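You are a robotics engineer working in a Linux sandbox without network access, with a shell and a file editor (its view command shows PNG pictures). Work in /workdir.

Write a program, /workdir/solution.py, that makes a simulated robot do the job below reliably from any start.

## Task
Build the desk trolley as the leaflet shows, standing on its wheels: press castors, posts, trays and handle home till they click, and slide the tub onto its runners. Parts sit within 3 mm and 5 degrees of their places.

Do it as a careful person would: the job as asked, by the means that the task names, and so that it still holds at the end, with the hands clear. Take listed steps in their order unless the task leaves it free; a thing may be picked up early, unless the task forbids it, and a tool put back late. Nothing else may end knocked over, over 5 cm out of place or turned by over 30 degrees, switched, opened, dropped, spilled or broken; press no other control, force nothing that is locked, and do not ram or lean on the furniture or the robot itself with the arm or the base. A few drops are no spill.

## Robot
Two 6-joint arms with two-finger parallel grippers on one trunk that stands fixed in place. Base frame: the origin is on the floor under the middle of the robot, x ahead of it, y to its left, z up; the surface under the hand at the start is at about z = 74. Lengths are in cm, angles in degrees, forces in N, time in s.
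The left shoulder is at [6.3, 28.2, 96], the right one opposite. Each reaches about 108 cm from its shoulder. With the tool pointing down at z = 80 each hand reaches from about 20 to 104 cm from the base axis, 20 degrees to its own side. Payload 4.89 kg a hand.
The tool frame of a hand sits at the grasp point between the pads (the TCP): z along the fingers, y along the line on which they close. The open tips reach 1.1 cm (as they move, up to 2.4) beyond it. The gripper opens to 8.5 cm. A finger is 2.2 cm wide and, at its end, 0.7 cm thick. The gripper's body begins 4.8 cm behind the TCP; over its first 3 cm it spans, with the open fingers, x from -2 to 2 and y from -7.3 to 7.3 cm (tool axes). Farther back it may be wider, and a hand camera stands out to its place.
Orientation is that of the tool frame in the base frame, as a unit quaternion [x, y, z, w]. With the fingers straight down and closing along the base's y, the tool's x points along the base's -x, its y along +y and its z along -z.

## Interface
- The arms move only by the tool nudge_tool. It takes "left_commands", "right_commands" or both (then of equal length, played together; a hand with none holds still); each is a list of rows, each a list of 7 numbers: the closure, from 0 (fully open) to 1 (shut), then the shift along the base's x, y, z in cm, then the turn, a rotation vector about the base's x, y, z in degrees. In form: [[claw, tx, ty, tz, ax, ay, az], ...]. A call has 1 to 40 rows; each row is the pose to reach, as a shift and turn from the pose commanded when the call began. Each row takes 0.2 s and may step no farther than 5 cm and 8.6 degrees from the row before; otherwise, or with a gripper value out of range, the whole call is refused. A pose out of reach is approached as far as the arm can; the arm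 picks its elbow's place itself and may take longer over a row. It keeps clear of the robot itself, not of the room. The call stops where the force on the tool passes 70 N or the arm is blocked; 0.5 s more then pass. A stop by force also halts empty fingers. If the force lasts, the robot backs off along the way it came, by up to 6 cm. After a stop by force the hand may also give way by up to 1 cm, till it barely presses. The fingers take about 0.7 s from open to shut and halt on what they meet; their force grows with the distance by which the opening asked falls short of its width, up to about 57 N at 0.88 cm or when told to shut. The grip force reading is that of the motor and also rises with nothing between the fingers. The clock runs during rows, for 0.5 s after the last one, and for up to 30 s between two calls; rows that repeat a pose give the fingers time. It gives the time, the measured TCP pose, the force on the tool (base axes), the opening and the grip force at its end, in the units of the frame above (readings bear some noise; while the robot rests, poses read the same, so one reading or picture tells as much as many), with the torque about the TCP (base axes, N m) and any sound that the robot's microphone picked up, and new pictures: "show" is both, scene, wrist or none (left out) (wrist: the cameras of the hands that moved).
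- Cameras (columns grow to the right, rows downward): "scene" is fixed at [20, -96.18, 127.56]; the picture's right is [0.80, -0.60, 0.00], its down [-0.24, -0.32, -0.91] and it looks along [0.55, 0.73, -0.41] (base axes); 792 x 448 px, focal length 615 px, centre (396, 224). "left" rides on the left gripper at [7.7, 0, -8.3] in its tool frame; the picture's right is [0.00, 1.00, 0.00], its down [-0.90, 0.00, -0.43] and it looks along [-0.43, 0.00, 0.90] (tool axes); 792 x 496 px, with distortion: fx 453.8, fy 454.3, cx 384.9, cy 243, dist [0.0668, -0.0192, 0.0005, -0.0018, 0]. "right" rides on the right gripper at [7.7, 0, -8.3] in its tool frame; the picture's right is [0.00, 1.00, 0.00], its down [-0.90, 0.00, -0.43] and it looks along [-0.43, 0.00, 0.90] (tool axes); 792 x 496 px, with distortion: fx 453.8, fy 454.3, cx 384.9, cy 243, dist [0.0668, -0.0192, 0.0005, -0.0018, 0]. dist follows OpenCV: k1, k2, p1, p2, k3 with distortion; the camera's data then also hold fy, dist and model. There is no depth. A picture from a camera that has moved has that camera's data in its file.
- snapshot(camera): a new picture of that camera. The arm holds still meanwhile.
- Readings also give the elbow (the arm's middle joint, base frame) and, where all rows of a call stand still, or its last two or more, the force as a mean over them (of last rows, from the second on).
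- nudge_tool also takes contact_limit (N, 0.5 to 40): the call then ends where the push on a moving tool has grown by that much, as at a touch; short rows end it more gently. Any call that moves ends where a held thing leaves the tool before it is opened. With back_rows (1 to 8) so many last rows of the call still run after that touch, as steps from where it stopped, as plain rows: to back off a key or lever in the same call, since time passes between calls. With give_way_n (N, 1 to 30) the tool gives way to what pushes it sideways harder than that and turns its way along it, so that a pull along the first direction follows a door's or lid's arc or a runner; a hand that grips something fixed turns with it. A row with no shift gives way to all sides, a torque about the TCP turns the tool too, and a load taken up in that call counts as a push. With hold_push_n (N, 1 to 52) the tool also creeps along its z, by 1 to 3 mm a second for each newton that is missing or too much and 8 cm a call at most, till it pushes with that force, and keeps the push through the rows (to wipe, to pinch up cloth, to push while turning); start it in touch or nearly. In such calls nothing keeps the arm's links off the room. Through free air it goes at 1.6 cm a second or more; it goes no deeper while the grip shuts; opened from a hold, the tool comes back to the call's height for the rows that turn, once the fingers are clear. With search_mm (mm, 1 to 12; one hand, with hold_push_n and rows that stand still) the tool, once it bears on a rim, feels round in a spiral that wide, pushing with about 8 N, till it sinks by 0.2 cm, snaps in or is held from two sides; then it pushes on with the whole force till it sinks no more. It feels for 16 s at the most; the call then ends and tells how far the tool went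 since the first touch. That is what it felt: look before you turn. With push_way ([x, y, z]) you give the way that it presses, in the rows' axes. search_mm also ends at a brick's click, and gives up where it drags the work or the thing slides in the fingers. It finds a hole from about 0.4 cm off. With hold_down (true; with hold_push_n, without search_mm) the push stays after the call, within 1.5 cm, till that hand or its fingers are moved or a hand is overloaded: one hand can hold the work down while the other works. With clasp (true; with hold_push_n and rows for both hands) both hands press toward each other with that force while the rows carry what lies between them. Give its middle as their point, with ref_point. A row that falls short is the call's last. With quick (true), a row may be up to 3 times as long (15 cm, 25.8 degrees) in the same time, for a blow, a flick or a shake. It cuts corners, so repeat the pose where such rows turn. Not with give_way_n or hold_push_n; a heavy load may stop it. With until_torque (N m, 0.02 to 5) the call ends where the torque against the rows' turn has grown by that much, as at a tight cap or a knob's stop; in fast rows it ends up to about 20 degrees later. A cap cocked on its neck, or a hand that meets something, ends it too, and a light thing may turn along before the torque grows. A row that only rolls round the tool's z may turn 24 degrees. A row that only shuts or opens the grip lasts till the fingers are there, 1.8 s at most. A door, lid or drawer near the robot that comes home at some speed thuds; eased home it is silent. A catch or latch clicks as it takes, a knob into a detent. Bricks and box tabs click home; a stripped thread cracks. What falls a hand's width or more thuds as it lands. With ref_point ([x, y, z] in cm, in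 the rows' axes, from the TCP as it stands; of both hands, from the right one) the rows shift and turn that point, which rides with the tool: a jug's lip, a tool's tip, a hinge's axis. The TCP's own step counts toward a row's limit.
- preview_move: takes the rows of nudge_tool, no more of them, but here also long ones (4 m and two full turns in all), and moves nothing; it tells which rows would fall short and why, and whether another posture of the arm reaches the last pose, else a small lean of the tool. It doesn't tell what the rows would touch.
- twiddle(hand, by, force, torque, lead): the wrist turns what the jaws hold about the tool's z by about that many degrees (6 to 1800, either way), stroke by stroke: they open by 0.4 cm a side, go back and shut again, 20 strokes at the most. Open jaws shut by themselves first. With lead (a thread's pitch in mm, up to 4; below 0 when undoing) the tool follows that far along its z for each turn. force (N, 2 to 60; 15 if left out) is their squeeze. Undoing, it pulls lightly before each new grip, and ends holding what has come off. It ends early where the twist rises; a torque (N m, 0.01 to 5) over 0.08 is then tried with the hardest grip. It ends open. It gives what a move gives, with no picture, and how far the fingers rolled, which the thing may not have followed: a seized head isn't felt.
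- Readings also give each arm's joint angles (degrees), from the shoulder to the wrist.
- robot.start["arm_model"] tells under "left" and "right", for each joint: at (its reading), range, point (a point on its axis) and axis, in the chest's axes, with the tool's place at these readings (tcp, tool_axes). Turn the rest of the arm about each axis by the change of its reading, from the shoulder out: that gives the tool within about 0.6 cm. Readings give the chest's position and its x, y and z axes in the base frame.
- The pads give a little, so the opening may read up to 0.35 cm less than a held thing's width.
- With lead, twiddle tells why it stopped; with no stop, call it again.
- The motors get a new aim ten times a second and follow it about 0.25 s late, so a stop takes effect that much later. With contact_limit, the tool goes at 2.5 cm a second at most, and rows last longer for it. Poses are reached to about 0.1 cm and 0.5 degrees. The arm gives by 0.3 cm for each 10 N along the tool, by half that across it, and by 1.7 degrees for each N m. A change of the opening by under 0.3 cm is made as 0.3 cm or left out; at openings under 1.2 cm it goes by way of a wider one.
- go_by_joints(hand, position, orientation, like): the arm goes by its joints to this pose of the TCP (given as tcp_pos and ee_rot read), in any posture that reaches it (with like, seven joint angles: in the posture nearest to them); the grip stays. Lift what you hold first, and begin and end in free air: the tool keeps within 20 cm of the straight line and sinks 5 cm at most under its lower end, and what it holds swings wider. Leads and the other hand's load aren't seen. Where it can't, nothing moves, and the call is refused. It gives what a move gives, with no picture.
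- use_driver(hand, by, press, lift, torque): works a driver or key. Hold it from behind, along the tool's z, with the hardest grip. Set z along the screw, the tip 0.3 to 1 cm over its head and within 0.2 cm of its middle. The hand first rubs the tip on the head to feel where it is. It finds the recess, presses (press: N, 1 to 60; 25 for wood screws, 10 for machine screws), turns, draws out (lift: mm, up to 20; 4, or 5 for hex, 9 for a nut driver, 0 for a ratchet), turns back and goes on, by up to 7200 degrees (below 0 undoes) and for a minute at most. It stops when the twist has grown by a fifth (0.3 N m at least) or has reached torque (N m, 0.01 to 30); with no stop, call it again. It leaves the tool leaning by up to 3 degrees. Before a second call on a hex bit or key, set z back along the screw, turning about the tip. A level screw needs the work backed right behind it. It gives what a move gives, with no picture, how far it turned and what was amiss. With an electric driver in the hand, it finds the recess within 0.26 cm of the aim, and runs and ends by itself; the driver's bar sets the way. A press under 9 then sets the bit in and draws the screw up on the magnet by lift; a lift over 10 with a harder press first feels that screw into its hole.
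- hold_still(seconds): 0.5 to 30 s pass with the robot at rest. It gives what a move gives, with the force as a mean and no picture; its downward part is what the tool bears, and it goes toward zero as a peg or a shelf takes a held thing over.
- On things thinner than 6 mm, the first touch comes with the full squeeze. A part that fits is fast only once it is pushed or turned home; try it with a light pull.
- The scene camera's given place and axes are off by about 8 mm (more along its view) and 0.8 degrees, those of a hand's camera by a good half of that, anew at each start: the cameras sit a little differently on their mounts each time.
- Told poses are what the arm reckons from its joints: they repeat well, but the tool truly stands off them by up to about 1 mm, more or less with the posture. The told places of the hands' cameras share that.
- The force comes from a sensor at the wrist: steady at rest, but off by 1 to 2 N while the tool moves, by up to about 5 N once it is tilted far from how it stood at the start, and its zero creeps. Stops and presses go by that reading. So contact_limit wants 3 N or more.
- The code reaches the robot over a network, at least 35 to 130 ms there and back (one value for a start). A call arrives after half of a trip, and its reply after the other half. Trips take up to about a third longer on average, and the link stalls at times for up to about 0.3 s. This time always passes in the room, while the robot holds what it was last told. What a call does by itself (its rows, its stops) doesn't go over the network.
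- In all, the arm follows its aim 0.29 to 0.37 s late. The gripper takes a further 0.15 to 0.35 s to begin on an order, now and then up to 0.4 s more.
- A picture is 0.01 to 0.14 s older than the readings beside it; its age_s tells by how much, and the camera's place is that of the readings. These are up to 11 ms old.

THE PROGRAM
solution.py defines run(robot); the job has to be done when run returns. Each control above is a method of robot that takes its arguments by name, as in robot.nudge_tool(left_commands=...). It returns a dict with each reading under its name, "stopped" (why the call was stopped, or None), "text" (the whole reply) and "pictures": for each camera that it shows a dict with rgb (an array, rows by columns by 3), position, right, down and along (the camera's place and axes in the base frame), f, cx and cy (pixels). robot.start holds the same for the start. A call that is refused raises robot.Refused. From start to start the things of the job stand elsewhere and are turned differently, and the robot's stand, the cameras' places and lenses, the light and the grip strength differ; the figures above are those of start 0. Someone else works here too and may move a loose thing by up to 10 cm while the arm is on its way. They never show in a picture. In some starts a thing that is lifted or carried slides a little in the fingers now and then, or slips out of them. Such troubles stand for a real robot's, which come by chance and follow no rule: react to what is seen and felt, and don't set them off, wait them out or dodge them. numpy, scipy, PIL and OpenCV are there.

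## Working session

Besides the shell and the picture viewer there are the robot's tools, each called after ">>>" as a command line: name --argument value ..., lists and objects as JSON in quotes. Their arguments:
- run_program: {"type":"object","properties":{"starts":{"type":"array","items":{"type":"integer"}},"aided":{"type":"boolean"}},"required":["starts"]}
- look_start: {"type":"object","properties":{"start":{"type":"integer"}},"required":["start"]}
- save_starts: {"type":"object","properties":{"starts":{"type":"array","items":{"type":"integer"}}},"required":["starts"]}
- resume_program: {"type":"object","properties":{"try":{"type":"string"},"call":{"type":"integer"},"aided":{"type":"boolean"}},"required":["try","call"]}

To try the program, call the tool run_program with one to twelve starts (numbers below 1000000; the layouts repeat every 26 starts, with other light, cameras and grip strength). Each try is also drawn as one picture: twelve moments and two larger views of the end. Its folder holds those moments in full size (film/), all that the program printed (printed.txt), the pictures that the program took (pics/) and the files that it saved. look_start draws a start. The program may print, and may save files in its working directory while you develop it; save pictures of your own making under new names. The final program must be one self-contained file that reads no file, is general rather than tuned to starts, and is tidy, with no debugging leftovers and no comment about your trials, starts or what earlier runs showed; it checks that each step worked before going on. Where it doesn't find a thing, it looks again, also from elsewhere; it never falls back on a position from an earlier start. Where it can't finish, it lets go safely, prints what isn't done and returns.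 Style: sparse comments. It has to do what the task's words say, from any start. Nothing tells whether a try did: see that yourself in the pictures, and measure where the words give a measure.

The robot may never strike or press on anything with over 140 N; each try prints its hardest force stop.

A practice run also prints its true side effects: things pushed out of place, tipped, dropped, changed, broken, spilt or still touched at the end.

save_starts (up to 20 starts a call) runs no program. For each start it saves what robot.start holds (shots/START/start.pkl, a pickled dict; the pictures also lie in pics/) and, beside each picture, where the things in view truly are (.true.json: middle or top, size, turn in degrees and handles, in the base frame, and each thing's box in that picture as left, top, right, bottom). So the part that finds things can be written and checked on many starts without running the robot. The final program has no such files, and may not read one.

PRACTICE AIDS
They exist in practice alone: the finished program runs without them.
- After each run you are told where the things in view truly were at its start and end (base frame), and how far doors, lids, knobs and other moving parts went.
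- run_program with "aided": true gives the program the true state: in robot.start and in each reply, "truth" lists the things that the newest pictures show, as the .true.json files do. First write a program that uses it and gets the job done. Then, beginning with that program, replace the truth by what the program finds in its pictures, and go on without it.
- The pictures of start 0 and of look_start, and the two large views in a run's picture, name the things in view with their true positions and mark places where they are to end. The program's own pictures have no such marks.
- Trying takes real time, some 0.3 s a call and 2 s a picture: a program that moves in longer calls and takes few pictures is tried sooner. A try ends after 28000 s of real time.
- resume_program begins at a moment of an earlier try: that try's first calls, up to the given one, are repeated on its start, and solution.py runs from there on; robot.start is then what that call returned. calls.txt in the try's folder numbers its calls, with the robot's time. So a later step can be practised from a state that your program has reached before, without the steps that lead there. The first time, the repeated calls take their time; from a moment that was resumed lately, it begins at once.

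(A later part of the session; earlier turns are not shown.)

```bash
cd /workdir; cat src/e_parts.py src/f_robot.py
```

```text
# ---------------------------------------------------------------- the parts

CORNERS = np.array([(9.2, 5.7, 0), (9.2, -5.7, 0), (-9.2, -5.7, 0), (-9.2, 5.7, 0)])
WALL_X, WALL_Y, WALL, RIM, FLOOR = 10.34, 6.85, 0.64, 2.6, 0.55
STUB, RUNNER = 1.32, 1.1
STEM, WHEEL, WHEEL_WIDTH = 1.1, 1.425, 2.68
AXLE = np.array([0.885, 0, 2.34])
POST, SPIGOT, TIER = 8.55, 1.15, 10.11
WHEELS_HIGH = STUB + AXLE[2] + WHEEL
BAR = np.array([2.37, 0, 4.71])
TUB_RIM, TUB_WALL, TUB_HANGS, TUB_SAG = 3.6, 5.82, 0.55, 3.0


def tray_shape(kind):
    """A tray, open side up, from the middle of its underside."""
    s = Shape().box((0.3 - WALL_X, 0.3 - WALL_Y, 0.03), (WALL_X - 0.3, WALL_Y - 0.3, FLOOR), 0)
    for k in (-1, 1):
        for out, far, along in ((k * X, WALL_X, 4.15 * Y), (k * Y, WALL_Y, 7.65 * X)):
            foot, top = far * out, (RIM - 0.03) * Z
            s.box(foot + 0.03 * (Z - out) - 1.08 * along, foot - (WALL - 0.03) * out + top - 0.03 * Z + 1.08 * along, 0)
            for edge, inward in ((foot, Z - out), (foot + top, -Z - out), (foot + top - WALL * out, out - Z)):
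                s.rounded(edge - along, edge + along, inward, 0.12)
            s.line(foot - WALL * out + FLOOR * Z - along, foot - WALL * out + FLOOR * Z + along, 0.2)
        if kind == "top":
            s.box((k * 7.1, -6.2, 0), (k * 6.8, 6.2, -RUNNER), 0.5)
            s.box((k * 6.8, -6.2, -0.8), (k * 5.98, 6.2, -RUNNER), 0.5)
    for c in CORNERS:
        s.rod(c, c + RIM * Z, 1.43, caps=(0, 0)).ring(c, Z, 1.42).ring(c + RIM * Z, Z, 1.41)
        if kind != "top" or c[0] > 0:
            s.ring(c + RIM * Z, Z, 0.8, 3)
        if kind == "base":
            s.rod(c, c - STUB * Z, 0.82, caps=(0.3, 1)).ring(c - STUB * Z, Z, 0.384, 3)
        else:
            s.ring(c, Z, 1.0, 2)
    return s


@functools.cache
def castor_shape():
    """From the seat of its collar, with the stem toward -z."""
    s = Shape().rod(-STEM * Z, 0 * Z, 0.38, 3, (1, 0)).rod(0 * Z, 0.34 * Z, 0.735, 2)
    s.rod(0.34 * Z, 1.3 * Z, 0.69, 3, (0, 0), r_end=0.6)
    s.rod(AXLE - 1.33 * Y, AXLE + 1.33 * Y, WHEEL, caps=(1.5, 1.5))
    s.rod((0.92, -1.32, 2.22), (0.92, 1.32, 2.22), 1.52, caps=(0.3, 0.3))
    return s.ring(AXLE - 1.33 * Y, Y, 0.956, 2).ring(AXLE + 1.33 * Y, Y, 0.956, 2)


@functools.cache
def post_shape():
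    """From its shoulder, with the spigot toward -z."""
    s = Shape().rod(0 * Z, POST * Z, 1.01, caps=(1, 0)).rod(-SPIGOT * Z, 0 * Z, 0.8, caps=(1, 0))
    return s.ring(POST * Z, Z, 0.98).ring(POST * Z, Z, 0.8, 2)


def about_axle(degrees):
    return swung(np.eye(4), turn(Y, degrees), AXLE)


LEG = np.array([(0, 5.7, 1.1), (0, 5.7, 2.19), (1.41, 5.7, 3.99), (2.13, 5.26, 4.53), (2.37, 4.44, 4.71)])


@functools.cache
def handle_shape():
    """From between the seats of its collars, with the pegs toward -z, leaning toward +x."""
    s = Shape().rod(LEG[-1], LEG[-1] @ MIRROR, 0.8, caps=(0, 0))
    for leg in (LEG, LEG @ MIRROR):
        seat = leg[0] * (1, 1, 0)
        s.rod(seat, leg[0], 1.02, caps=(1, 0.5)).rod(seat - 1.13 * Z, seat, 0.8, caps=(1, 0))
        for a, b in zip(leg, leg[1:]):
            s.rod(a, b, 0.8, caps=(0, 0))
    return s


@functools.cache
def tub_shape():
    """From the middle of its underside; the flanges toward +-x ride on the runners."""
    s, under = Shape().box((-5.5, -5.4, 0.03), (5.5, 5.4, 0.85), 0), TUB_RIM - 0.22
    for k in (-1, 1):
        s.box((k * 6.61, -6.2, under), (k * 5.69, 6.2, TUB_RIM), 0).box((-6.61, k * 6.2, under), (6.61, k * 5.67, TUB_RIM), 0)
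        s.box((k * 5.88, -4.7, 0.4), (k * 5.6, 4.7, under), 0).box((-4.8, k * 5.8, 0.4), (4.8, k * 5.55, under), 0)
        for x, y, z in ((6.61, 6.2, TUB_RIM), (6.61, 6.2, under), (5.69, 5.67, TUB_RIM)):
            s.line((k * x, -y, z), (k * x, y, z)).line((-x, k * y, z), (x, k * y, z))
        s.rounded(k * 5.9 * X - 4.7 * Y, k * 5.9 * X + 4.7 * Y, Z - k * X, 0.4, 0)
        s.rounded(k * TUB_WALL * Y - 4.8 * X, k * TUB_WALL * Y + 4.8 * X, Z - k * Y, 0.4, 0)
        for corner in np.array([(4.8 * k, -4.72, 0), (4.8 * k, 4.72, 0)]):
            s.rod(corner + 0.4 * Z, corner + 3 * Z, 1.1, caps=(0, 0))
            s.box(corner - 1.15 * np.sign(corner) + 0.3 * Z, corner + 0.72 * np.sign(corner) + 3.05 * Z, 0)
    return s


def fingertip(width):
    """How far the tips reach beyond the TCP at this opening."""
    return 2.35 - 5.7 * (1 - np.sqrt(1 - (max(width / 2 - 0.55, 0) / 5.7) ** 2))


@functools.cache
def hand_shape(width, camera=True):
    s, tip, gap = Shape(), fingertip(width), width / 2
    for k in (-1, 1):
        s.box((-1.1, k * gap, tip - 3.75), (1.1, k * (gap + 0.7), tip))
        s.box((-0.7, k * (gap + 0.5), tip - 3.75), (0.7, k * (gap + 1.35), tip - 0.6))
        s.box((-1.4, k * (gap + 0.1), tip - 5.6), (1.4, k * (gap + 2.8), tip - 3.7))
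        s.rod((0, k * (gap + 2.0), tip - 4.8), (0, k * (4.9 + 0.08 * width), -7.2 - 0.25 * width), 1.2)
        s.rod((0, k * (gap + 0.9), tip - 5.0), (0, k * 1.3, -8), 1.1)
    s.box((-2, -4.2, -10.5), (2, 4.2, -4.9)).rod(-22 * Z, -10 * Z, 4.0).box((-5.4, -1.7, -12), (-2.9, 1.7, -8.2))
    if camera:
        s.box((6.0, -1.9, -11.7), (10.1, 1.9, -7.8)).rod((3.5, 0, -12.3), (7.5, 0, -10.3), 0.9)
    return s


@functools.cache
def filling(shape, least):
    return shape.balls(least)


class Thing:
    def __init__(self, name, shape, T=None, colours=(CREAM,)):
        self.name, self.T, self.colours = name, T, colours
        self.reshape(shape)

    def reshape(self, shape):
        self.shape, self.bounds = shape, shape.bounds()
        self.crate = Shape().box(*self.bounds, 0)

    @property
    def balls(self):
        return filling(self.shape, 0.5)

    @property
    def core(self):
        return filling(self.shape, 0.8)[:, :3]

    @property
    def body(self):
        return self.shape, self.T

    @property
    def middle(self):
        return apply(self.T, (self.bounds[0] + self.bounds[1]) / 2)

    def corners(self, grow=0.0):
        return apply(self.T, list(itertools.product(*zip(self.bounds[0] - grow, self.bounds[1] + grow))))

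    def fit(self, spread, **more):
        return Fit(self.shape, self.T, spread, self.colours, **more)

    def distance(self, P, within=np.inf):
        """Signed distances; those beyond within are only bounded from below."""
        P = apply(inv(self.T), P)
        d = np.maximum(self.bounds[0] - P, P - self.bounds[1]).max(-1)
        near = d < within
        if near.any():
            d[near] = self.shape.distance(P[near])
        return d
# ---------------------------------------------------------------- moving

OPEN = 8.5
TRUNK = 22.8, 30
KNUCKLES = np.array([(0, 5.7, -8.5, 1.2), (0, -5.7, -8.5, 1.2), (0, 0, -12.8, 4.0), (0, 0, -9, 4.0), (8, 0, -9.8, -2.2)])
FOREARM_END = 7.9
LINK_RADII = np.array([8.9, 5.7, 6.7, 5.7, 5.4])
LINK, ALONG = portions(np.array([5, 1, 7, 3, 3]))
ALONG = ALONG + 0.5 / np.bincount(LINK)[LINK, None]
LINK_BALLS = np.eye(6)[LINK] * (1 - ALONG) + np.eye(6)[LINK + 1] * ALONG


def backed(T, by):
    return shifted(T, -by * T[:3, 2])


def nearest(P, r, things, care):
    """For each set of balls, its least distance from the things, up to care."""
    lo, hi = (P - r[:, None]).min(1), (P + r[:, None]).max(1)
    least = np.full(len(P), float(care))
    for thing in things:
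        corners = thing.corners()
        near = ((lo < corners.max(0) + care) & (hi > corners.min(0) - care)).all(1)
        if near.any():
            least[near] = np.minimum(least[near], (thing.distance(P[near], r + care) - r).min(1))
    return least


def room_for(thing, poses, things, care=3.0):
    poses = np.asarray(poses)
    P = thing.balls[:, :3] @ poses[:, :3, :3].transpose(0, 2, 1) + poses[:, None, :3, 3]
    return nearest(P, thing.balls[:, 3], [other for other in things if other is not thing], care)


class Arm:
    def __init__(self, name):
        self.name, self.side = name, 1 if name == "left" else -1
        self.camera = Camera()
        self.claw, self.aim, self.short = 0.0, None, False
        self.grasp = self.load = self.hold = self.lay = None
        self.held_width = self.swing = 0.0

    def read(self, reply):
        get = lambda key: reply[self.name + "_" + key]
        self.T = pose(Rotation.from_quat(get("ee_rot")).as_matrix(), get("tcp_pos"))
        self.force, self.width = np.array(get("ft_force")), float(get("grip_width"))
        if self.load:
            self.load.T = self.T @ self.hold

    @property
    def gap(self):
        return round(max(self.width, 0.0), 1)

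    @property
    def shoulder(self):
        return SHOULDER * (1, -self.side, 1)

    @property
    def rest(self):
        return pose(leaning(-10 * self.side, 10), (46, 46 * self.side, 104))

    def bearing(self, point):
        return heading(point - self.shoulder)

    def reaches(self, poses):
        return leeway(joints(self.side, poses)) >= 0

    def strain(self, poses):
        """A cost that grows toward the joint limits, and is infinite at them."""
        spare = leeway(joints(self.side, poses))
        return np.where(spare > 2, np.maximum(1 - spare / 15, 0) ** 2, np.inf)

    def things(self, T=None, width=None):
        """The hand and the links as things in the other arm's way."""
        T = self.T if T is None else T
        points = skeleton(self.side, joints(self.side, [T]))[1][0]
        links = Shape()
        for a, b, r in zip(points, points[1:], LINK_RADII):
            links.rod(a - 0.85 * r * unit(b - a), b + 0.85 * r * unit(b - a), r)
        return [Thing("hand", hand_shape(self.gap if width is None else width), T), Thing("links", links, np.eye(4))]


class Mover:
    """The two arms among the things on the table."""

    def __init__(self, robot):
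        self.robot = robot
        self.left, self.right = self.arms = [Arm(name) for name in HANDS]
        self.things = []
        self.snapped = False
        self.random = np.random.default_rng(1)
        self.read(robot.start)
        for arm in self.arms:
            arm.aim = arm.T

    def other(self, arm):
        return self.right if arm is self.left else self.left

    def read(self, reply):
        for arm in self.arms:
            arm.read(reply)
        self.snapped |= any(line.startswith("heard") and ("snap" in line or "click" in line)
                            for line in reply["text"].split("\n"))
        for arm in self.arms:
            if arm.load and arm.width < 0.6 * arm.held_width:
                name, arm.load = arm.load.name, None
                raise Trouble(f"the {name} slipped out of the fingers")

    def pause(self):
        self.read(self.robot.hold_still(seconds=0.5))

    def look(self, arm):
        picture = self.robot.snapshot(camera=arm.name)["pictures"][arm.name]
        screens = [(hand_shape(arm.gap, False), arm.T)] + [thing.body for thing in self.other(arm).things()]
        return View(picture, arm.camera, screens)

    def follow(self, arm, poses, **options):
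        """Runs through the poses; gives the reason if it was stopped."""
        poses = list(poses)
        while poses:
            rows = []
            for T in poses[:40]:
                row = np.concatenate([[arm.claw], T[:3, 3] - arm.aim[:3, 3], turn_vector(T[:3, :3] @ arm.aim[:3, :3].T)])
                if rows and (np.linalg.norm(row[4:] - rows[-1][4:]) > 8.4 or np.linalg.norm(row[4:]) > 150):
                    break
                rows.append(row)
            try:
                reply = self.robot.nudge_tool(**{arm.name + "_commands": np.array(rows).tolist()}, **options)
            except self.robot.Refused as refusal:
                raise Trouble(f"a move was refused: {refusal}")
            aim, poses = poses[len(rows) - 1], poses[len(rows):]
            arm.read(reply)
            arm.short = "out of reach" in reply["text"] and max(apart(arm.T, aim)) > 0.8
            stopped = reply["stopped"] or arm.short and "out of reach"
            arm.aim = arm.T if stopped else aim
            self.read(reply)
            if stopped:
                return stopped

    def slide(self, arm, T, step=3.0, touch=None):
        """Straight to T. With touch, only till the push has grown by so much; tells whether it got there."""
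        options = {"contact_limit": touch} if touch else {}
        for _ in range(3):
            stopped = self.follow(arm, [*course(arm.side, arm.aim, T, step), T], **options)
            if not stopped or "left the tool" not in stopped:
                break
        return not stopped

    def shift(self, arm, by, step=3.0, touch=None):
        return self.slide(arm, shifted(arm.aim, by), step, touch)

    def settle(self, arm, goal, touch=None):
        """In free air: to goal as the joints read it. Tells whether the hand is there."""
        for _ in range(3):
            far, bent = apart(arm.T, goal)
            arm.aim = arm.T
            if far < 0.04 and bent < 0.2:
                return True
            if not self.slide(arm, goal, 1.5, touch if far > 0.3 else None):
                return False
        far, bent = apart(arm.T, goal)
        return far < 0.2 and bent < 1.0

    def relax(self, arm):
        """Takes the push off without moving."""
        self.slide(arm, arm.T)

    def spread(self, arm, width):
        claw = float(np.clip(1 - width / OPEN, 0, 1))
        if claw != arm.claw:
            arm.claw = claw
            for _ in range(4):
                before = arm.width
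                if "force" in (self.follow(arm, [arm.aim] * 3) or ""):
                    raise Trouble("the fingers met something")
                if abs(arm.width - before) < 0.05 or abs(arm.width - width) < 0.15:
                    break

    def around(self, arm, skip=()):
        """The things in an arm's way; skip may name the other arm too."""
        other = self.other(arm)
        return [thing for thing in self.things if thing not in skip] + ([] if other in skip else other.things())

    def clearance(self, arm, poses, things=None, width=None, care=3.0, anyway=False):
        """How near the arm comes to the things, for each pose; -99 where it can't be had. With no width: as it is now."""
        poses, things = np.asarray(poses), self.around(arm) if things is None else things
        carried = lambda balls, T: balls[:, :3] @ T[:, :3, :3].transpose(0, 2, 1) + T[:, None, :3, 3]
        q = joints(arm.side, poses)
        corners = skeleton(arm.side, q)[1]
        folded = (np.linalg.norm(carried(KNUCKLES, poses) - corners[:, None, 3], axis=2) < KNUCKLES[:, 3] + FOREARM_END).any(1)
        off_trunk = (corners[:, -1, 0] > TRUNK[0]) | (np.abs(corners[:, -1, 1]) > TRUNK[1])
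        good = (leeway(q) >= 0) & off_trunk & ~folded | anyway
        result = np.full(len(poses), -99.0)
        balls = filling(hand_shape(arm.gap if width is None else width), 0.3)
        if arm.load and width is None:
            balls = np.vstack([balls, np.column_stack([apply(arm.hold, arm.load.balls[:, :3]), arm.load.balls[:, 3]])])
        if good.any():
            P = np.concatenate([carried(balls, poses[good]), LINK_BALLS @ corners[good]], 1)
            r = np.concatenate([balls[:, 3], LINK_RADII[LINK]])
            result[good] = nearest(P, r, [thing for thing in things if thing is not arm.load], care)
        return result

    def drawn_in(self, arm, T):
        """The pose moved toward the shoulder till it is in reach."""
        toward = unit((arm.shoulder - T[:3, 3]) * (1, 1, 0))
        poses = [shifted(T, toward * d) for d in range(0, 40, 2)]
        return poses[int(np.argmax(arm.reaches(poses)))]

    def routes(self, arm, A, B):
        yield [B]
        high = max(A[2, 3], B[2, 3])
        for rise in (0, 4, 8, 13, 19, 26, 34):
            up, over = (self.drawn_in(arm, shifted(T, (high + rise - T[2, 3]) * Z)) for T in (A, B))
            yield [up, over, B]
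        middle = course(arm.side, A, B, 4.0)
        back = [shifted(backed(T, 5), 5 * Z) for T in (A, B)]
        aside = lambda T, far: shifted(T, far * self.random.uniform((-1, -0.4, -0.2), (0.4, 1, 1)) * (1, arm.side, 1))
        for k in range(60):
            via = aside(middle[self.random.integers(len(middle))], 28)
            yield [back[0], via, back[1], B] if k % 2 else [via, B]
        for k in range(120):
            yield [aside(A, 25), *[aside(arm.rest, 12)] * (k % 2), aside(B, 20), B]

    def route(self, arm, goal, things):
        """Stops on a way to goal that keeps well off the things, and the poses along it."""
        start = arm.aim
        ends = self.clearance(arm, [start, goal], things, anyway=np.array([True, False]))
        cramped = self.clearance(arm, [start], [])[0] < 0
        best = -np.inf, None, None
        for stops in self.routes(arm, start, goal) if ends[1] >= 0 else ():
            stops = [b for a, b in zip([start] + stops, stops) if max(apart(a, b)) > 0.01 or b is goal]
            path = np.concatenate([course(arm.side, a, b, 2.0) for a, b in zip([start] + stops, stops)])
            q = joints(arm.side, [start, *path])
            if np.abs(np.diff(q, axis=0)).max() > 25 or leeway(q).min() < min(leeway(q)[0], 0) - 0.5:
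                continue
            if arm.load and path[:, 0, 3].min() < min(start[0, 3], goal[0, 3], self.table.edge + 8) - 1:
                continue
            near = [np.linalg.norm(path[:, :3, 3] - T[:3, 3], axis=1) for T in (start, goal)]
            wanted = np.minimum(2.0, np.minimum(*(np.clip(c, -1, 2) - 0.25 + 0.12 * d for c, d in zip(ends, near))))
            room = self.clearance(arm, path, things, anyway=np.arange(len(path)) < 3 * cramped)
            if (room - wanted).min() > best[0] and room.min() > np.clip(ends[0] - 0.1, -3, 0.3):
                best = (room - wanted).min(), stops, path
            if best[0] >= 0:
                break
        return best[1:]

    def travel(self, arm, goal, make_way=True):
        """To goal through free air; an idle other arm goes out of the way first."""
        other = self.other(arm)
        if make_way and not other.grasp:
            path = self.route(arm, goal, self.around(arm, [other]))[1]
            if path is not None and np.abs(self.clearance(arm, path, other.things(), care=4)).min() < 3:
                self.park(other)
        for _ in range(4):
            stops = self.route(arm, goal, self.around(arm))[0]
            if stops and all(self.slide(arm, T, 3.0 if arm.load else 4.5) for T in stops):
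                break
            if stops and not arm.short:
                raise Trouble("the arm met something on its way")
            if make_way and not other.grasp:
                self.park(other)
        else:
            raise Trouble("there is no free way for the arm")
        if apart(arm.T, goal)[0] > 0.2 or apart(arm.T, goal)[1] > 0.7:
            self.pause()
        arm.aim = arm.T

    def park(self, arm):
        for up in (0, 8, 16):
            T = shifted(arm.rest, up * Z)
            if self.clearance(arm, [T])[0] > 2:
                return self.travel(arm, T, False) if apart(arm.T, T)[0] > 1 else None
```

```bash
cd /workdir; cat src/g_find.py
```

```text
# ---------------------------------------------------------------- finding things

CELL = 0.4
TRUSTED = 0.4
PLAN = np.moveaxis(np.mgrid[44:128:CELL, -88:66:CELL], 0, -1)


def cells(P):
    return np.clip(np.rint((P[..., :2] - PLAN[0, 0]) / CELL), 0, np.array(PLAN.shape[:2]) - 1).astype(np.int32)


def share(views, P, colours, ignore=(), known=()):
    """For each point: in how many views it has one of the colours, and in how many it can be judged."""
    points = P.reshape(-1, 3).astype(np.float32)
    hits, seen = np.zeros((2, len(points)), np.float32)
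    among = lambda kinds: np.isin(np.arange(HIDDEN + 1), kinds)
    for view in views:
        uv = view.project(points)
        inside = np.nonzero(view.within(uv))[0]
        u, v = np.rint(uv[inside]).astype(int).T
        label = view.shown()[v, u]
        for thing in known:
            outline = view.project(thing.corners(0.2))
            lo, hi = outline.min(0), outline.max(0)
            k = np.nonzero(among(thing.colours)[label] & (u > lo[0]) & (u < hi[0]) & (v > lo[1]) & (v < hi[1]))[0]
            if len(k):
                eye, Q = apply(inv(thing.T), view.eye), apply(inv(thing.T), points[inside[k]])
                depth = np.where(among(colours)[label[k]], 3, 1)[:, None]
                label[k[thing.crate.hides(eye, eye + depth * (Q - eye), 0.2)]] = HIDDEN
        hits[inside] += among(colours)[label]
        seen[inside] += ~among((HIDDEN, *ignore))[label]
    return hits.reshape(P.shape[:-1]), seen.reshape(P.shape[:-1])


def level(height):
    return np.dstack([PLAN, np.full(PLAN.shape[:2], TABLE + height)])


def solidity(views, P, colours, ignore=(), known=()):
    hits, seen = share(views, P, colours, ignore, known)
    return (hits / (seen + 0.4)) ** 2


def open_table(table, leaflet):
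    """The cells of the plan where a loose part can be."""
    x, y = np.moveaxis(PLAN, 2, 0)
    free = (x > table.edge - 2) & (y > table.sides[0] + 1) & (y < table.sides[1] - 1) & (x < min(table.edge + 55, 114))
    depth, side, _ = np.moveaxis(apply(inv(leaflet.T), level(1)), 2, 0)
    return free & ((depth < -0.5) | (np.abs(side) > leaflet.bounds[1][1]))


def disc(radius):
    n = int(radius / CELL)
    kernel = (np.hypot(*np.mgrid[-n:n + 1, -n:n + 1]) * CELL <= radius).astype(np.float32)
    return kernel / kernel.sum()


def peaks(values, least, spacing, most):
    values, found = values.copy(), []
    while len(found) < most and values.max() > least:
        found.append(PLAN[np.unravel_index(values.argmax(), values.shape)])
        values[np.linalg.norm(PLAN - found[-1], axis=2) < spacing] = 0
    return found


def beyond(size, yaw):
    """For the cells round a turned rectangle: how far outside it they lie."""
    n = int((np.hypot(*size) / 2 + 2.5) / CELL)
    grid = np.moveaxis(np.mgrid[-n:n + 1, -n:n + 1], 0, -1) * CELL
    return (np.abs(grid @ turn(Z, yaw)[:2, :2]) - np.array(size) / 2).max(2)


def find_rectangles(views, size, height, colours, most, known=(), ignore=(BLACK,)):
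    """Poses on the table at which a rectangle of that colour stands out from what is around it."""
    hits, seen = share(views, level(height), colours, ignore, known)
    grey = share(views, level(height), (GREY,), known=known)[0]
    inside, around = (2 * hits - seen) / (seen + 0.1), (seen - 2 * (hits + grey)) / (seen + 0.1)
    yaws, scores = np.arange(0, 180, 5), []
    for yaw in yaws:
        out = beyond(size, yaw)
        kernels = [k.astype(np.float32) / k.sum() for k in ((out < 0) & (out > -3.5), (out > 0.3) & (out < 2))]
        scores.append(cv2.filter2D(inside, -1, kernels[0]) + cv2.filter2D(around, -1, kernels[1]))
    best, way = np.max(scores, 0), np.argmax(scores, 0)
    return [flat(*xy, TABLE, yaws[way[tuple(cells(xy))]]) for xy in peaks(best, 0.75, min(size), most)]


@functools.lru_cache(4096)
def depth_along(shape, up):
    return shape.bounds(across(up).T)[0][2]


def lowest(shape, R):
    return depth_along(shape, tuple(R[2].round(3)))


def resting(shape, T, height=0.0):
    return pose(T[:3, :3], (*T[:2, 3], TABLE + height - lowest(shape, T[:3, :3])))


def best_views(views, thing, most, others=()):
    """The views that show most of the thing, and largest."""
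    P = apply(thing.T, thing.core)
    worth = [view.sees(P, others).mean() ** 2 / np.linalg.norm(view.eye - thing.middle) for view in views]
    return [views[k] for k in np.argsort(worth)[::-1][:most] if worth[k] > 0.1 * max(worth)]


def best_fit(views, thing, poses, spread, others=(), most=3):
    """Fits the thing from each of the poses, and gives the fit that agrees best with the views."""
    thing = Thing(thing.name, thing.shape, poses[0], thing.colours)
    views = best_views(views, thing, most, others)
    pivot = (thing.bounds[0] + thing.bounds[1]) / 2
    fits = [Fit(thing.shape, T, spread, thing.colours, pivot=pivot) for T in poses]
    return max((adjust(views, [fit], COARSE, others=others) for fit in fits if views), key=lambda fit: fit.score,
               default=fits[0])


def bodies(things, but=None):
    """What may hide a thing from a camera."""
    return [thing.body for thing in things if thing is not but and thing.name not in ("table", "leaflet")]


def presence(views, thing, others=()):
    """The share of the thing that has its colour in the views."""
    P = apply(thing.T, thing.core)
    hits = seen = 0
    for view in views:
        u, v = np.rint(view.project(P[view.sees(P, others)])).astype(int).T
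        hits, seen = hits + np.isin(view.label[v, u], thing.colours).sum(), seen + len(u)
    return hits / (seen + 0.5)


def confirm(views, thing, spread, others=(), plan=COARSE):
    """Fits the thing from where it is thought to be; tells whether it is there."""
    views, before = best_views(views, thing, 4, others), thing.T
    if views:
        fit = refit(views, thing.fit(spread, pivot=np.mean(thing.bounds, 0)), others, plan)
        thing.T = fit.T
        if fit.score > TRUSTED and presence(views, thing, others) > 0.65:
            return True
    thing.T = before
    return False


def search(views, thing, points, xy, radius, rotations, heights, most, known):
    """Resting poses near xy that put the thing's points where the views have its colour."""
    size, middle = 0.3, points.mean(0)
    half = radius + np.linalg.norm(points - middle, axis=1).max() + 2 * size
    corner = np.array([xy[0] - half, xy[1] - half, TABLE])
    turned = (points - middle) @ rotations.transpose(0, 2, 1)
    lift = np.array([-lowest(thing.shape, R) + R[2] @ middle for R in rotations])
    turned[:, :, 2] += lift[:, None]
    count = np.ceil(np.array([2 * half, 2 * half, turned[:, :, 2].max() + max(heights)]) / size).astype(int) + 2
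    voxels = corner + size * np.moveaxis(np.indices(count), 0, -1)
    views = sorted(views, key=lambda view: -view.sees(voxels[::9, ::9, 4].reshape(-1, 3)).mean())[:7]
    solid = gaussian_filter(solidity(views, voxels, thing.colours, (), known), 0.8).ravel()
    steps = np.arange(-int(radius / size), int(radius / size) + 1, 1 + (radius > 2))
    shifts = np.array(list(itertools.product(steps, steps, np.rint(np.array(heights) / size).astype(int))))
    strides = np.array([count[1] * count[2], count[2], 1])
    found = []
    for R, up, cells in zip(rotations, lift, np.rint((turned + (half, half, 0)) / size).astype(int) @ strides):
        scores = solid[cells + (shifts @ strides)[:, None]].sum(1)
        found.append((scores.max(), pose(R, (*xy, TABLE + up) + size * shifts[scores.argmax()] - R @ middle)))
    chosen = []
    for _, T in sorted(found, key=lambda pair: -pair[0])[:150]:
        if len(chosen) < most and all(apart(T, other)[1] > 28 for other in chosen):
            chosen.append(T)
    return chosen


LYING = [0.6, 0.6, 0.02, 0.05, 0.05, 4]
UPRIGHT = [0.4, 0.4, 0.02, 0.05, 0.05, 0.01]
LOOSE = [0.6, 0.6, 0.4, 8, 8, 8]
UPSIDE_DOWN = pose(turn(X, 180))


def find_table(views):
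    """The table top as far as it is blue, and the leaflet that stands on it."""
    hits, seen = share(views, level(0), (BLUE,), (BLACK,))
    blue = cv2.morphologyEx((hits > 0.6 * seen).astype(np.uint8), cv2.MORPH_OPEN, np.ones((5, 5), np.uint8)) > 0
    if blue.sum() * CELL ** 2 < 1000:
        raise Trouble("the table is not in view")
    edge = np.median(PLAN[blue.argmax(0), 0, 0][blue.any(0)]) - CELL / 2
    right, left = np.percentile(PLAN[blue][:, 1], (0.3, 99.7))
    table = Thing("table", Shape().box((edge, right - 60, TABLE - 8), (edge + 90, left + 60, TABLE), 0), np.eye(4), ())
    table.edge, table.sides = edge, (right, left)
    covered = (hits <= 0.15 * seen).astype(np.float32)
    inside = (PLAN[..., 0] > edge + 20) & (PLAN[..., 1] > right + 20) & (PLAN[..., 1] < left - 20)
    feet = [(PLAN[-1, 0, 0], 0.0, 0.0)]
    for yaw in range(-24, 25, 2):
        kernel = (beyond((12, 40), yaw) < 0).astype(np.float32)
        full = cv2.filter2D(covered, -1, kernel / kernel.sum(), borderType=cv2.BORDER_REPLICATE)
        spots = PLAN[inside & (full > 0.985)]
        if len(spots):
            feet.append((*spots[spots[:, 0] < spots[:, 0].min() + 0.5].mean(0), yaw))
    x, y, yaw = min(feet)
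    T = flat(x, y, TABLE, yaw) @ pose(turn(Y, 28), -6 * X)
    return [table, Thing("leaflet", Shape().box((0, -23, -1), (14, 23, 33), 0), T, (GREY, CREAM, BLACK))]


def tray_poses(tray, T):
    ends = [T, T @ flat(0, 0, 0, 180)][:1 + (tray.name == "top")]
    return [resting(tray.shape, T @ side) for T in ends for side in (UPSIDE_DOWN, np.eye(4))[:1 + (tray.name != "base")]]


def find_trays(views, trays, known=(), spread=LYING, most_views=3):
    """Gives each tray the outline that it fits best."""
    spots = find_rectangles(views, (20.9, 13.9), 2.2, (CREAM,), len(trays) + 1, known)
    others = bodies(known)
    fits = [[best_fit(views, tray, tray_poses(tray, T), spread, others, most_views) for T in spots] for tray in trays]
    for choice in sorted(itertools.permutations(range(len(spots)), len(trays)),
                         key=lambda choice: -sum(row[k].score for row, k in zip(fits, choice)))[:1]:
        return [row[k] for row, k in zip(fits, choice)]
    return []


def find_tub(views, tub, known):
    fits = [best_fit(views, tub, [resting(tub.shape, T @ flat(0, 0, 0, yaw) @ side) for yaw in (0, 90)
                                  for side in (np.eye(4), UPSIDE_DOWN)], LYING, bodies(known))
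            for T in find_rectangles(views, (12.6, 12.6), 3.5, (CREAM,), 2, known)]
    return max(fits, key=lambda fit: fit.score, default=None)


BLOCKS = ((20.0, 10.4, 1.8), (11.5, 11.1, 1.6), (15.5, 5.0, 1.8))


def find_block(views, size, known):
    """One of the wooden holders that the small parts came in, as a list."""
    x, y, z = size
    for T in find_rectangles(views, (x, y), z, (WOOD,), 1, known, (BLACK, CREAM)):
        block = Thing("holder", Shape().box((-x / 2, -y / 2, 0), (x / 2, y / 2, z)), T, (WOOD,))
        block.T = best_fit(views, block, [T, T @ flat(0, 0, 0, 90)][:1 + (x < 1.3 * y)], LYING, bodies(known), 5).T
        block.size = size
        return [block]
    return []


def find_racked_posts(views, rack, known):
    holes = [apply(rack.T, (x, y, BLOCKS[0][2])) for x in (-7.5, -2.5, 2.5, 7.5) for y in (-2.7, 2.7)]
    posts = [Thing("post", post_shape(), pose(None, hole)) for hole in holes]
    posts = [post for post in posts if presence(views, post, bodies(known)) > 0.6]
    return [post for post in posts if confirm(views, post, UPRIGHT, bodies(known + posts, post))]


def spun(axes, step):
    return np.array([turn(Z, yaw) @ R for yaw in range(0, 360, step) for R in axes])


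HALF_HANDLE = np.array([(0, 5.7, -0.7), (0, 5.7, 0.2), *LEG, (2.37, 2.8, 4.71), (2.37, 0.9, 4.71)])
SEARCHES = {
    "handle": (np.vstack([HALF_HANDLE, HALF_HANDLE @ MIRROR]),
               spun([turn(X, roll) @ turn(Y, tilt) for tilt in range(-135, 91, 15) for roll in (-14, 0, 14)], 10)),
    "post": (np.arange(-0.7, 8.3, 0.8)[:, None] * Z, spun([turn(Y, tilt) for tilt in (0, 70, 90, 110)], 10))}


def fit_loose(views, thing, xy, radius, known):
    """The pose of a small part that lies near xy, on the table or on something low."""
    points, rotations = SEARCHES[thing.name]
    poses = search(views, thing, points, xy, radius, rotations, (0, 0.9, 1.7, 2.6), 5, known)
    return best_fit(views, thing, poses, LOOSE, bodies(known), 4)


def find_slender(views, thing, known, free):
    """The handle, or a post that lies about."""
    solid = free * np.maximum.reduce([solidity(views, level(z), (CREAM,), (), known) for z in (0.9, 2.2, 3.6, 6.3)])
    fits = []
    for xy in peaks(cv2.filter2D((solid > 0.4) * solid, -1, disc(6)), 0.015, 8, 3):
        fits.append(fit_loose(views, thing, xy, 3.6, known))
        if fits[-1].score > 0.55:
            break
    return max(fits, key=lambda fit: fit.score, default=None)


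DARK, LIGHT, STEEL = range(3)
AGREEMENT = np.array([[-0.5, -1.0, -0.7, -1.0, 1.0, -0.3, 0.0],
                      [0.3, -0.7, 0.5, 0.0, -1.0, 1.0, 0.0],
                      [0.7, -0.6, 0.4, 0.0, -1.0, 1.0, 0.0]], np.float32)


def castor_skin():
    """Points on a castor, with their normals (none on the stem), colours and weights."""
    rows = [(z * Z, 0 * Z, STEEL, 2.0) for z in (-0.9, -0.6, -0.3, 0.15)] + [(z * Z, 0 * Z, DARK, 2.0) for z in (0.6, 0.9)]
    for side, k in itertools.product((Y, -Y), range(12)):
        out = turn(Y, 30 * k) @ X
        rows += [(AXLE + 1.33 * side + 1.19 * out, side, LIGHT, 1.5), (AXLE + side + 1.45 * out, out, DARK, 1.0)]
    return [np.array(column) for column in zip(*rows)]


SKIN = castor_skin()
CASTOR_RESTS = spun([turn(Y, tilt) for tilt in (52.3, 0, -85)] + [turn(X, tilt) for tilt in (-90, -66, 66, 90)], 10)


def castor_at(R, centre):
    return pose(R, centre - R @ AXLE)


def castor_likeness(views, rotations, centres, others):
    """For each rotation at each wheel centre: how well a castor's dark and light parts agree with the views."""
    points, normals, kinds, weights = SKIN
    out, N = (k @ rotations.transpose(0, 2, 1) for k in (points - AXLE, normals))
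    middle = centres.mean(0, keepdims=True)
    total, count = np.zeros((len(rotations), len(centres))), np.full(len(centres), 0.5)
    for view in views:
        toward = unit(view.eye - middle[0])
        clear = (out @ toward > 0) | (np.linalg.norm(np.cross(out, toward), axis=2) > 1.8)
        facing = (weights * np.where(normals.any(1), np.clip(1.3 * N @ toward - 0.2, 0, 1), clear)).astype(np.float32)
        seen = np.nonzero(view.sees(centres + 1.5 * toward, others))[0]
        worth = np.pad(AGREEMENT[:, view.shown()], ((0, 0), (200, 200), (200, 200)))
        pixels = lambda uv: np.rint(uv).astype(int) @ (1, worth.shape[2])
        offsets = pixels((view.project(middle + out.reshape(-1, 3)) - view.project(middle)).clip(-199, 199))
        at = pixels(view.project(centres[seen]).clip(0, view.size - 1) + 200)
        for k, (offset, weight) in enumerate(zip(offsets.reshape(facing.shape) + kinds * worth[0].size, facing)):
            total[k, seen] += weight[weight > 0] @ worth.ravel()[offset[weight > 0, None] + at]
        count[seen] += 1
    heights = np.array([R[2] @ AXLE - lowest(castor_shape(), R) for R in rotations])
    return total / count / 25 - 3 * np.maximum(TABLE + heights[:, None] - 0.2 - centres[:, 2], 0)


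def sharing_wheel(T):
    """The ways in which a castor can rest with its wheel just so."""
    found = [T]
    for R in CASTOR_RESTS:
        along = R[:, 1] @ T[:3, 1]
        if abs(along) > 0.985:
            rival = castor_at(align(R[:, 1], np.sign(along) * T[:3, 1]) @ R, apply(T, AXLE))
            if all(apart(rival, other)[1] > 7 for other in found):
                found.append(rival)
    return np.array(found)


def fit_castor(views, xy, radius, others, taken=()):
    """The castor that lies or stands near xy, clear of those taken."""
    castor = Thing("castor", castor_shape(), castor_at(np.eye(3), np.array([*xy, TABLE + 2.5])), (BLACK, GREY))
    views = best_views(views, castor, 5, others)
    steps = np.arange(-radius, radius + 0.1, 0.25)
    centres = np.array(list(itertools.product(steps, steps, np.arange(1.35, 4.4, 0.3)))) + (*xy, TABLE)
    hits = sum(share(views, centres + 0.7 * way, castor.colours)[0] for way in (X, Y, Z, -X, -Y, -Z))
    for other in taken:
        hits[other.distance(centres) < 0.9] = 0
    if not hits.any():
        return None
    centres = centres[np.argsort(-hits)[:min(800, (hits >= 0.7 * hits.max()).sum())]]
    scores, chosen = castor_likeness(views, CASTOR_RESTS, centres, others), []
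    for k in np.argsort(-scores.max(1))[:80]:
        T = castor_at(CASTOR_RESTS[k], centres[scores[k].argmax()])
        if len(chosen) < 5 and all(apart(T, other)[1] > 25 for other in chosen):
            chosen.append(T)
    fit = castor.fit([0.4, 0.4, 0.2, 6, 6, 8], pivot=AXLE)
    tried = lambda T, plan: adjust(views, [fit.at(T)], plan, others=others)
    likeness = lambda T: castor_likeness(views, T[None, :3, :3], apply(T, [AXLE]), others).item()
    merit = lambda fit: fit.evidence + 40 * likeness(fit.T) - 12 * (fit.T[2, 0] > 0.9)
    best = max((tried(T, plan) for T in chosen for plan in (COARSE[2:], CLOSE)), key=merit)
    rivals = sharing_wheel(best.T)
    scores = castor_likeness(views, rivals[:, :3, :3], apply(best.T, [AXLE]), others)[:, 0]
    best = max([best] + [tried(T, FINE) for T in rivals[np.argsort(-scores)[:8]]], key=merit)
    twin = best.T @ swung(np.eye(4), turn(AXLE + 0.3 * Z, 180), AXLE)
    return max((refit(views, fit.at(T), others, COARSE[2:]) for T in (best.T, twin)), key=merit)


def find_castors(views, known, free, most):
    solid = [solidity(views, level(z), (BLACK,), (GREY,), known) for z in (1.6, 3.3, 4.3)]
    solid = free * np.maximum.reduce([cv2.filter2D(k, -1, disc(1.3)) for k in solid])
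    taken = [thing for thing in known if thing.name in ("castor", "wheel")]
    found, doubtful = [], []
    clear = lambda xy, gap: all(math.dist(xy[:2], other.middle[:2]) > gap for other in found)
    for xy in peaks(solid, 0.2, 2.2, most + 4):
        if len(found) < most and clear(xy, 1.8):
            fit = fit_castor(views, xy, 1.75, bodies(known + found), taken + found)
            if fit and fit.score > TRUSTED:
                (found if fit.score > 0.6 else doubtful).append(Thing("castor", castor_shape(), fit.T, fit.colours))
    for castor in doubtful:
        if len(found) < most and clear(castor.middle, 2.4):
            found.append(castor)
    return found
```

```bash
cd /workdir; cat src/h_look.py
```

```text
# ---------------------------------------------------------------- taking stock

KIT = {"castor": 4, "post": 8, "shelf": 1, "top": 1, "handle": 1, "tub": 1}
SHAPES = {"castor": castor_shape(), "post": post_shape(), "shelf": tray_shape("shelf"), "top": tray_shape("top"),
          "handle": handle_shape(), "tub": tub_shape()}
SWIVEL = Shape().rod(0 * Z, (WHEELS_HIGH - STUB - 0.1) * Z, 2.4, 0, (0, 0))
STANDING = [0.5, 0.5, 0.08, 0.1, 0.1, 2]


def new_part(name, T=None):
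    return Thing(name, SHAPES[name], T, (BLACK, GREY) if name == "castor" else (CREAM,))


class Looker(Mover):
    """Keeps track of the loose parts, and of the trolley, whose axes are those of its base."""

    def __init__(self, robot):
        super().__init__(robot)
        self.trolley = Thing("base", tray_shape("base"))
        self.wanted = dict(KIT)
        self.table = self.leaflet = None
        self.holders, self.wheel_seats = [], []

    def parts(self, *names):
        return [thing for thing in self.things if thing.name in (names or KIT)]

    @property
    def upright(self):
        return self.trolley.T[2, 2] > 0

    def levelled(self, T):
        """The trolley's pose as it must be on the table: on its wheels, or on its rim."""
        level = flat(*T[:2, 3], TABLE + WHEELS_HIGH, heading(T[:3, 0]))
        return level if T[2, 2] > 0 else shifted(level, (RIM - WHEELS_HIGH) * Z) @ UPSIDE_DOWN

    def sweep(self, scatter=0.0):
        """Pictures of the whole table from above."""
        views = []
        for arm, ys in ((self.right, (-8, -32, -56)), (self.left, (-6, 14, 34))):
            self.park(self.other(arm))
            self.spread(arm, OPEN)
            for x, y, pitch in [(70, y, 4) for y in ys] + [(97, y, 24) for y in ys[::-1]]:
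                point = (x, y, TABLE) + scatter * self.random.uniform(-1, 1, 3)
                poses = [self.drawn_in(arm, sighting(point, distance, 0.5 * arm.bearing(point), pitch))
                         for distance in (44, 49, 54)]
                free = self.clearance(arm, poses) > 1.5
                if free.any():
                    self.travel(arm, poses[int(free.argmax())])
                    views.append(self.look(arm))
        return views

    def circle(self, arm, point):
        """Pictures of one spot from many sides, with the hand rolled both ways."""
        views = []
        for distance, yaw, pitch, roll in ((30, 0, 15, 0), (29, 0, 20, 85), (27, 40, 42, 0), (23, 0, 40, 0),
                                           (27, -40, 42, 0), (29, 0, 20, -85), (25, 0, 0, 0)):
            poses = [sighting(point, distance + back, arm.bearing(point) + yaw, pitch + more, roll)
                     for back in (0, 4, 8) for more in (0, 8, 16, 24)]
            free = self.clearance(arm, poses) > 1.5
            if free.any():
                self.travel(arm, poses[int(free.argmax())])
                views.append(self.look(arm))
        return views

    def calibrate(self):
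        """Finds how the hand cameras sit on their mounts, from pictures of the trays."""
        room = Thing("room", Shape().box((45, -95, 60), (130, 70, 86), 0).box((90, -50, 60), (130, 35, 90), 0)
                     .box((96, -50, 60), (130, 35, 102), 0), np.eye(4))
        self.things = [room]
        trays = [self.trolley, new_part("shelf"), new_part("top")]
        for scatter in (0, 4, 4):
            wide = self.sweep(scatter)
            found = find_trays(wide, trays, (), [0.6, 0.6, 0.8, 0.05, 0.05, 4], 1)
            if found:
                break
        else:
            raise Trouble("the three trays are not in view")
        for tray, fit in zip(trays, found):
            tray.T = resting(tray.shape, fit.T)
        room.reshape(Shape().box((45, -95, 60), (130, 70, 85), 0))
        self.things = [room, find_table(wide)[1]]
        close = []
        for arm in (self.left, self.right):
            self.park(self.other(arm))
            close += self.circle(arm, self.trolley.middle)
        self.align_cameras(trays, wide, close)
        self.table, self.leaflet = find_table(wide)
        self.things = [self.table, self.leaflet, self.trolley]
        self.take_stock(wide + close)

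    def align_cameras(self, trays, wide, close):
        mounts = [Mount(arm.camera) for arm in self.arms]
        fits = [tray.fit([1, 1, 0.02, 0.05, 0.05, 3]) for tray in trays]
        for fit, tray in zip(fits, trays):
            fit.views = wide + close if tray is self.trolley else best_views(wide, tray, 4)
        adjust(wide + close, fits, ((30, True), (22, True)) + COARSE + FINE[2:], mounts)
        for fit, tray in zip(fits, trays):
            tray.T = fit.T
        if fits[0].score < TRUSTED:
            raise Trouble("the cameras don't agree on the base")

    def find_trolley(self, views):
        trolley = self.trolley
        trolley.T = self.levelled(trolley.T)
        others = bodies(self.things, trolley)
        if confirm(views, trolley, STANDING, others):
            return
        tiers = 2 - self.wanted["shelf"] - self.wanted["top"]
        sides = [np.eye(4)] * (not self.wanted["castor"]) + [UPSIDE_DOWN] * (self.wanted["post"] == KIT["post"])
        fits = []
        for side in sides:
            height = self.levelled(side)[2, 3] - TABLE + (2.2 + TIER * tiers) * (side[2, 2] > 0)
            for T in find_rectangles(views, (20.9, 13.9), height, (CREAM,), 3, self.parts("shelf", "top", "tub")):
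                poses = [self.levelled(T @ flat(0, 0, 0, yaw) @ side) for yaw in (0, 180)]
                poses.sort(key=lambda T: apart(T, trolley.T)[1])
                fits.append(best_fit(views, trolley, poses[:1 + (tiers == 2)], LYING, others))
        fits = [fit for fit in fits if fit.score > TRUSTED]
        if not fits:
            raise Trouble("the trolley is not in view")
        trolley.T = max(fits, key=lambda fit: fit.score - apart(fit.T, trolley.T)[0] / 100).T

    def take_stock(self, views):
        """Checks the things that are known against the views, and seeks the parts that are missing."""
        for thing in self.holders + self.parts():
            if thing.name == "castor" or not confirm(views, thing, LYING, bodies(self.things, thing)):
                self.things.remove(thing)
        self.holders = [thing for thing in self.holders if thing in self.things]
        self.find_trolley(views)
        missing = lambda name: self.wanted[name] - len(self.parts(name))
        known = lambda: self.things[1:]
        trays = [new_part(name) for name in ("shelf", "top") if missing(name)]
        for tray, fit in zip(trays, find_trays(views, trays, known()) if trays else ()):
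            self.note(tray.name, fit)
        if missing("tub"):
            self.note("tub", find_tub(views, new_part("tub"), known()))
        for size in BLOCKS:
            if all(holder.size != size for holder in self.holders):
                found = find_block(views, size, known())
                self.holders += found
                self.things += found
                if found and size == BLOCKS[0]:
                    self.things += find_racked_posts(views, found[0], known())[:max(missing("post"), 0)]
        free = open_table(self.table, self.leaflet)
        for name in ("handle", "post"):
            while missing(name) > 0 and self.note(name, find_slender(views, new_part(name), known(), free)):
                pass
        if missing("castor") > 0:
            self.things += find_castors(views, known() + self.wheels(), free, missing("castor"))

    def wheels(self):
        return [Thing("wheel", SWIVEL, self.trolley.T @ seat, (BLACK, GREY)) for seat in self.wheel_seats]

    def note(self, name, fit):
        if fit and fit.score > TRUSTED:
            self.things.append(new_part(name, fit.T))
            return True

    def watch(self, arm, P, but=None, eyes=(), pitches=(38, 52, 64, 75), distances=(23, 29, 36)):
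        """A picture with the points in sight, taken from another side than the eyes."""
        centre = P.mean(0)
        poses = np.array([sighting(centre, distance, arm.bearing(centre) + yaw, pitch)
                          for distance in distances for pitch in pitches for yaw in range(-105, 106, 15)])
        lenses = (poses @ LENS)[:, :3, 3]
        cost = arm.strain(poses) + np.linalg.norm(lenses - centre, axis=1) / 20
        cost += np.linalg.norm(poses[:, :3, 3] - arm.T[:3, 3], axis=1) / 80
        for eye in eyes:
            cost += 1.5 * (unit(lenses - centre) @ unit(eye - centre)) ** 2
        other = self.other(arm)
        things = self.around(arm, [] if other.grasp else [other])
        screens = [(inv(thing.T), thing) for thing in things if thing is not but and thing is not self.table]
        queue = [(cost[k], False, k) for k in np.nonzero(np.isfinite(cost))[0]]
        heapq.heapify(queue)
        tries = 0
        while queue and tries < 6:
            value, judged, k = heapq.heappop(queue)
            if not judged:
                hidden = np.zeros(len(P), bool)
                for back, thing in screens:
                    eye, Q = apply(back, lenses[k]), apply(back, P)
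                    if thing.crate.hides(eye, Q).any():
                        hidden |= thing.shape.hides(eye, Q)
                heapq.heappush(queue, (value + 3 * hidden.mean(), True, k))
            elif self.clearance(arm, poses[[k]], things, care=4)[0] > 3:
                tries += 1
                if self.route(arm, poses[k], things)[0]:
                    self.travel(arm, poses[k])
                    return self.look(arm)
        raise Trouble("there is no free place to look from")

    def nearer(self, thing):
        return min(self.arms, key=lambda arm: math.dist(arm.shoulder, thing.middle))

    def inspect(self, thing):
        """Finds from close by how a small part lies."""
        if thing.name not in ("castor", *SEARCHES) or thing.name == "post" and thing.T[2, 2] > 0.99:
            return
        arm, views = self.nearer(thing), []
        for pitches in ((10, 25, 40), (45, 58), (45, 58)):
            views.append(self.watch(arm, apply(thing.T, thing.core), thing, [view.eye for view in views], pitches,
                                    (19, 24, 31) if thing.name == "castor" else (23, 29, 36)))
        rest = [other for other in self.things[1:] if other is not thing]
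        if thing.name == "castor":
            return self.inspect_castors(views, thing)
        if not confirm(views, thing, LOOSE, bodies(rest)):
            thing.T = fit_loose(views, thing, thing.middle[:2], 1.5, rest).T
            if not confirm(views, thing, LOOSE, bodies(rest), FINE):
                raise Trouble(f"the {thing.name} is not where it was")

    def inspect_castors(self, views, first):
        """Finds a castor afresh, and with it those that lie close by."""
        off = lambda castor, spot=first.middle: math.dist(castor.middle, spot)
        near = sorted((castor for castor in self.parts("castor") if off(castor) < 6), key=off)
        known = [thing for thing in self.things[1:] if thing not in near] + self.wheels()
        found = find_castors(views, known, np.linalg.norm(PLAN - first.middle[:2], axis=2) < 7, len(near))
        if not found:
            raise Trouble("the castor is not where it was")
        unseen = sorted(near, key=lambda old: min(off(new, old.middle) for new in found))[len(found):]
        for old, new in zip([castor for castor in near if castor not in unseen], sorted(found, key=off)):
            old.T = new.T
        if first in unseen:
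            raise Trouble("the castor is not where it was")

    def locate_trolley(self, arm):
        self.trolley.T = self.levelled(self.trolley.T)
        corners = apply(self.trolley.T, CORNERS)
        view = self.watch(arm, corners, self.trolley, pitches=(15, 28, 40), distances=(29, 34, 40))
        if not confirm([view], self.trolley, STANDING, bodies(self.things, self.trolley)):
            raise Trouble("the trolley is not where it was")
```

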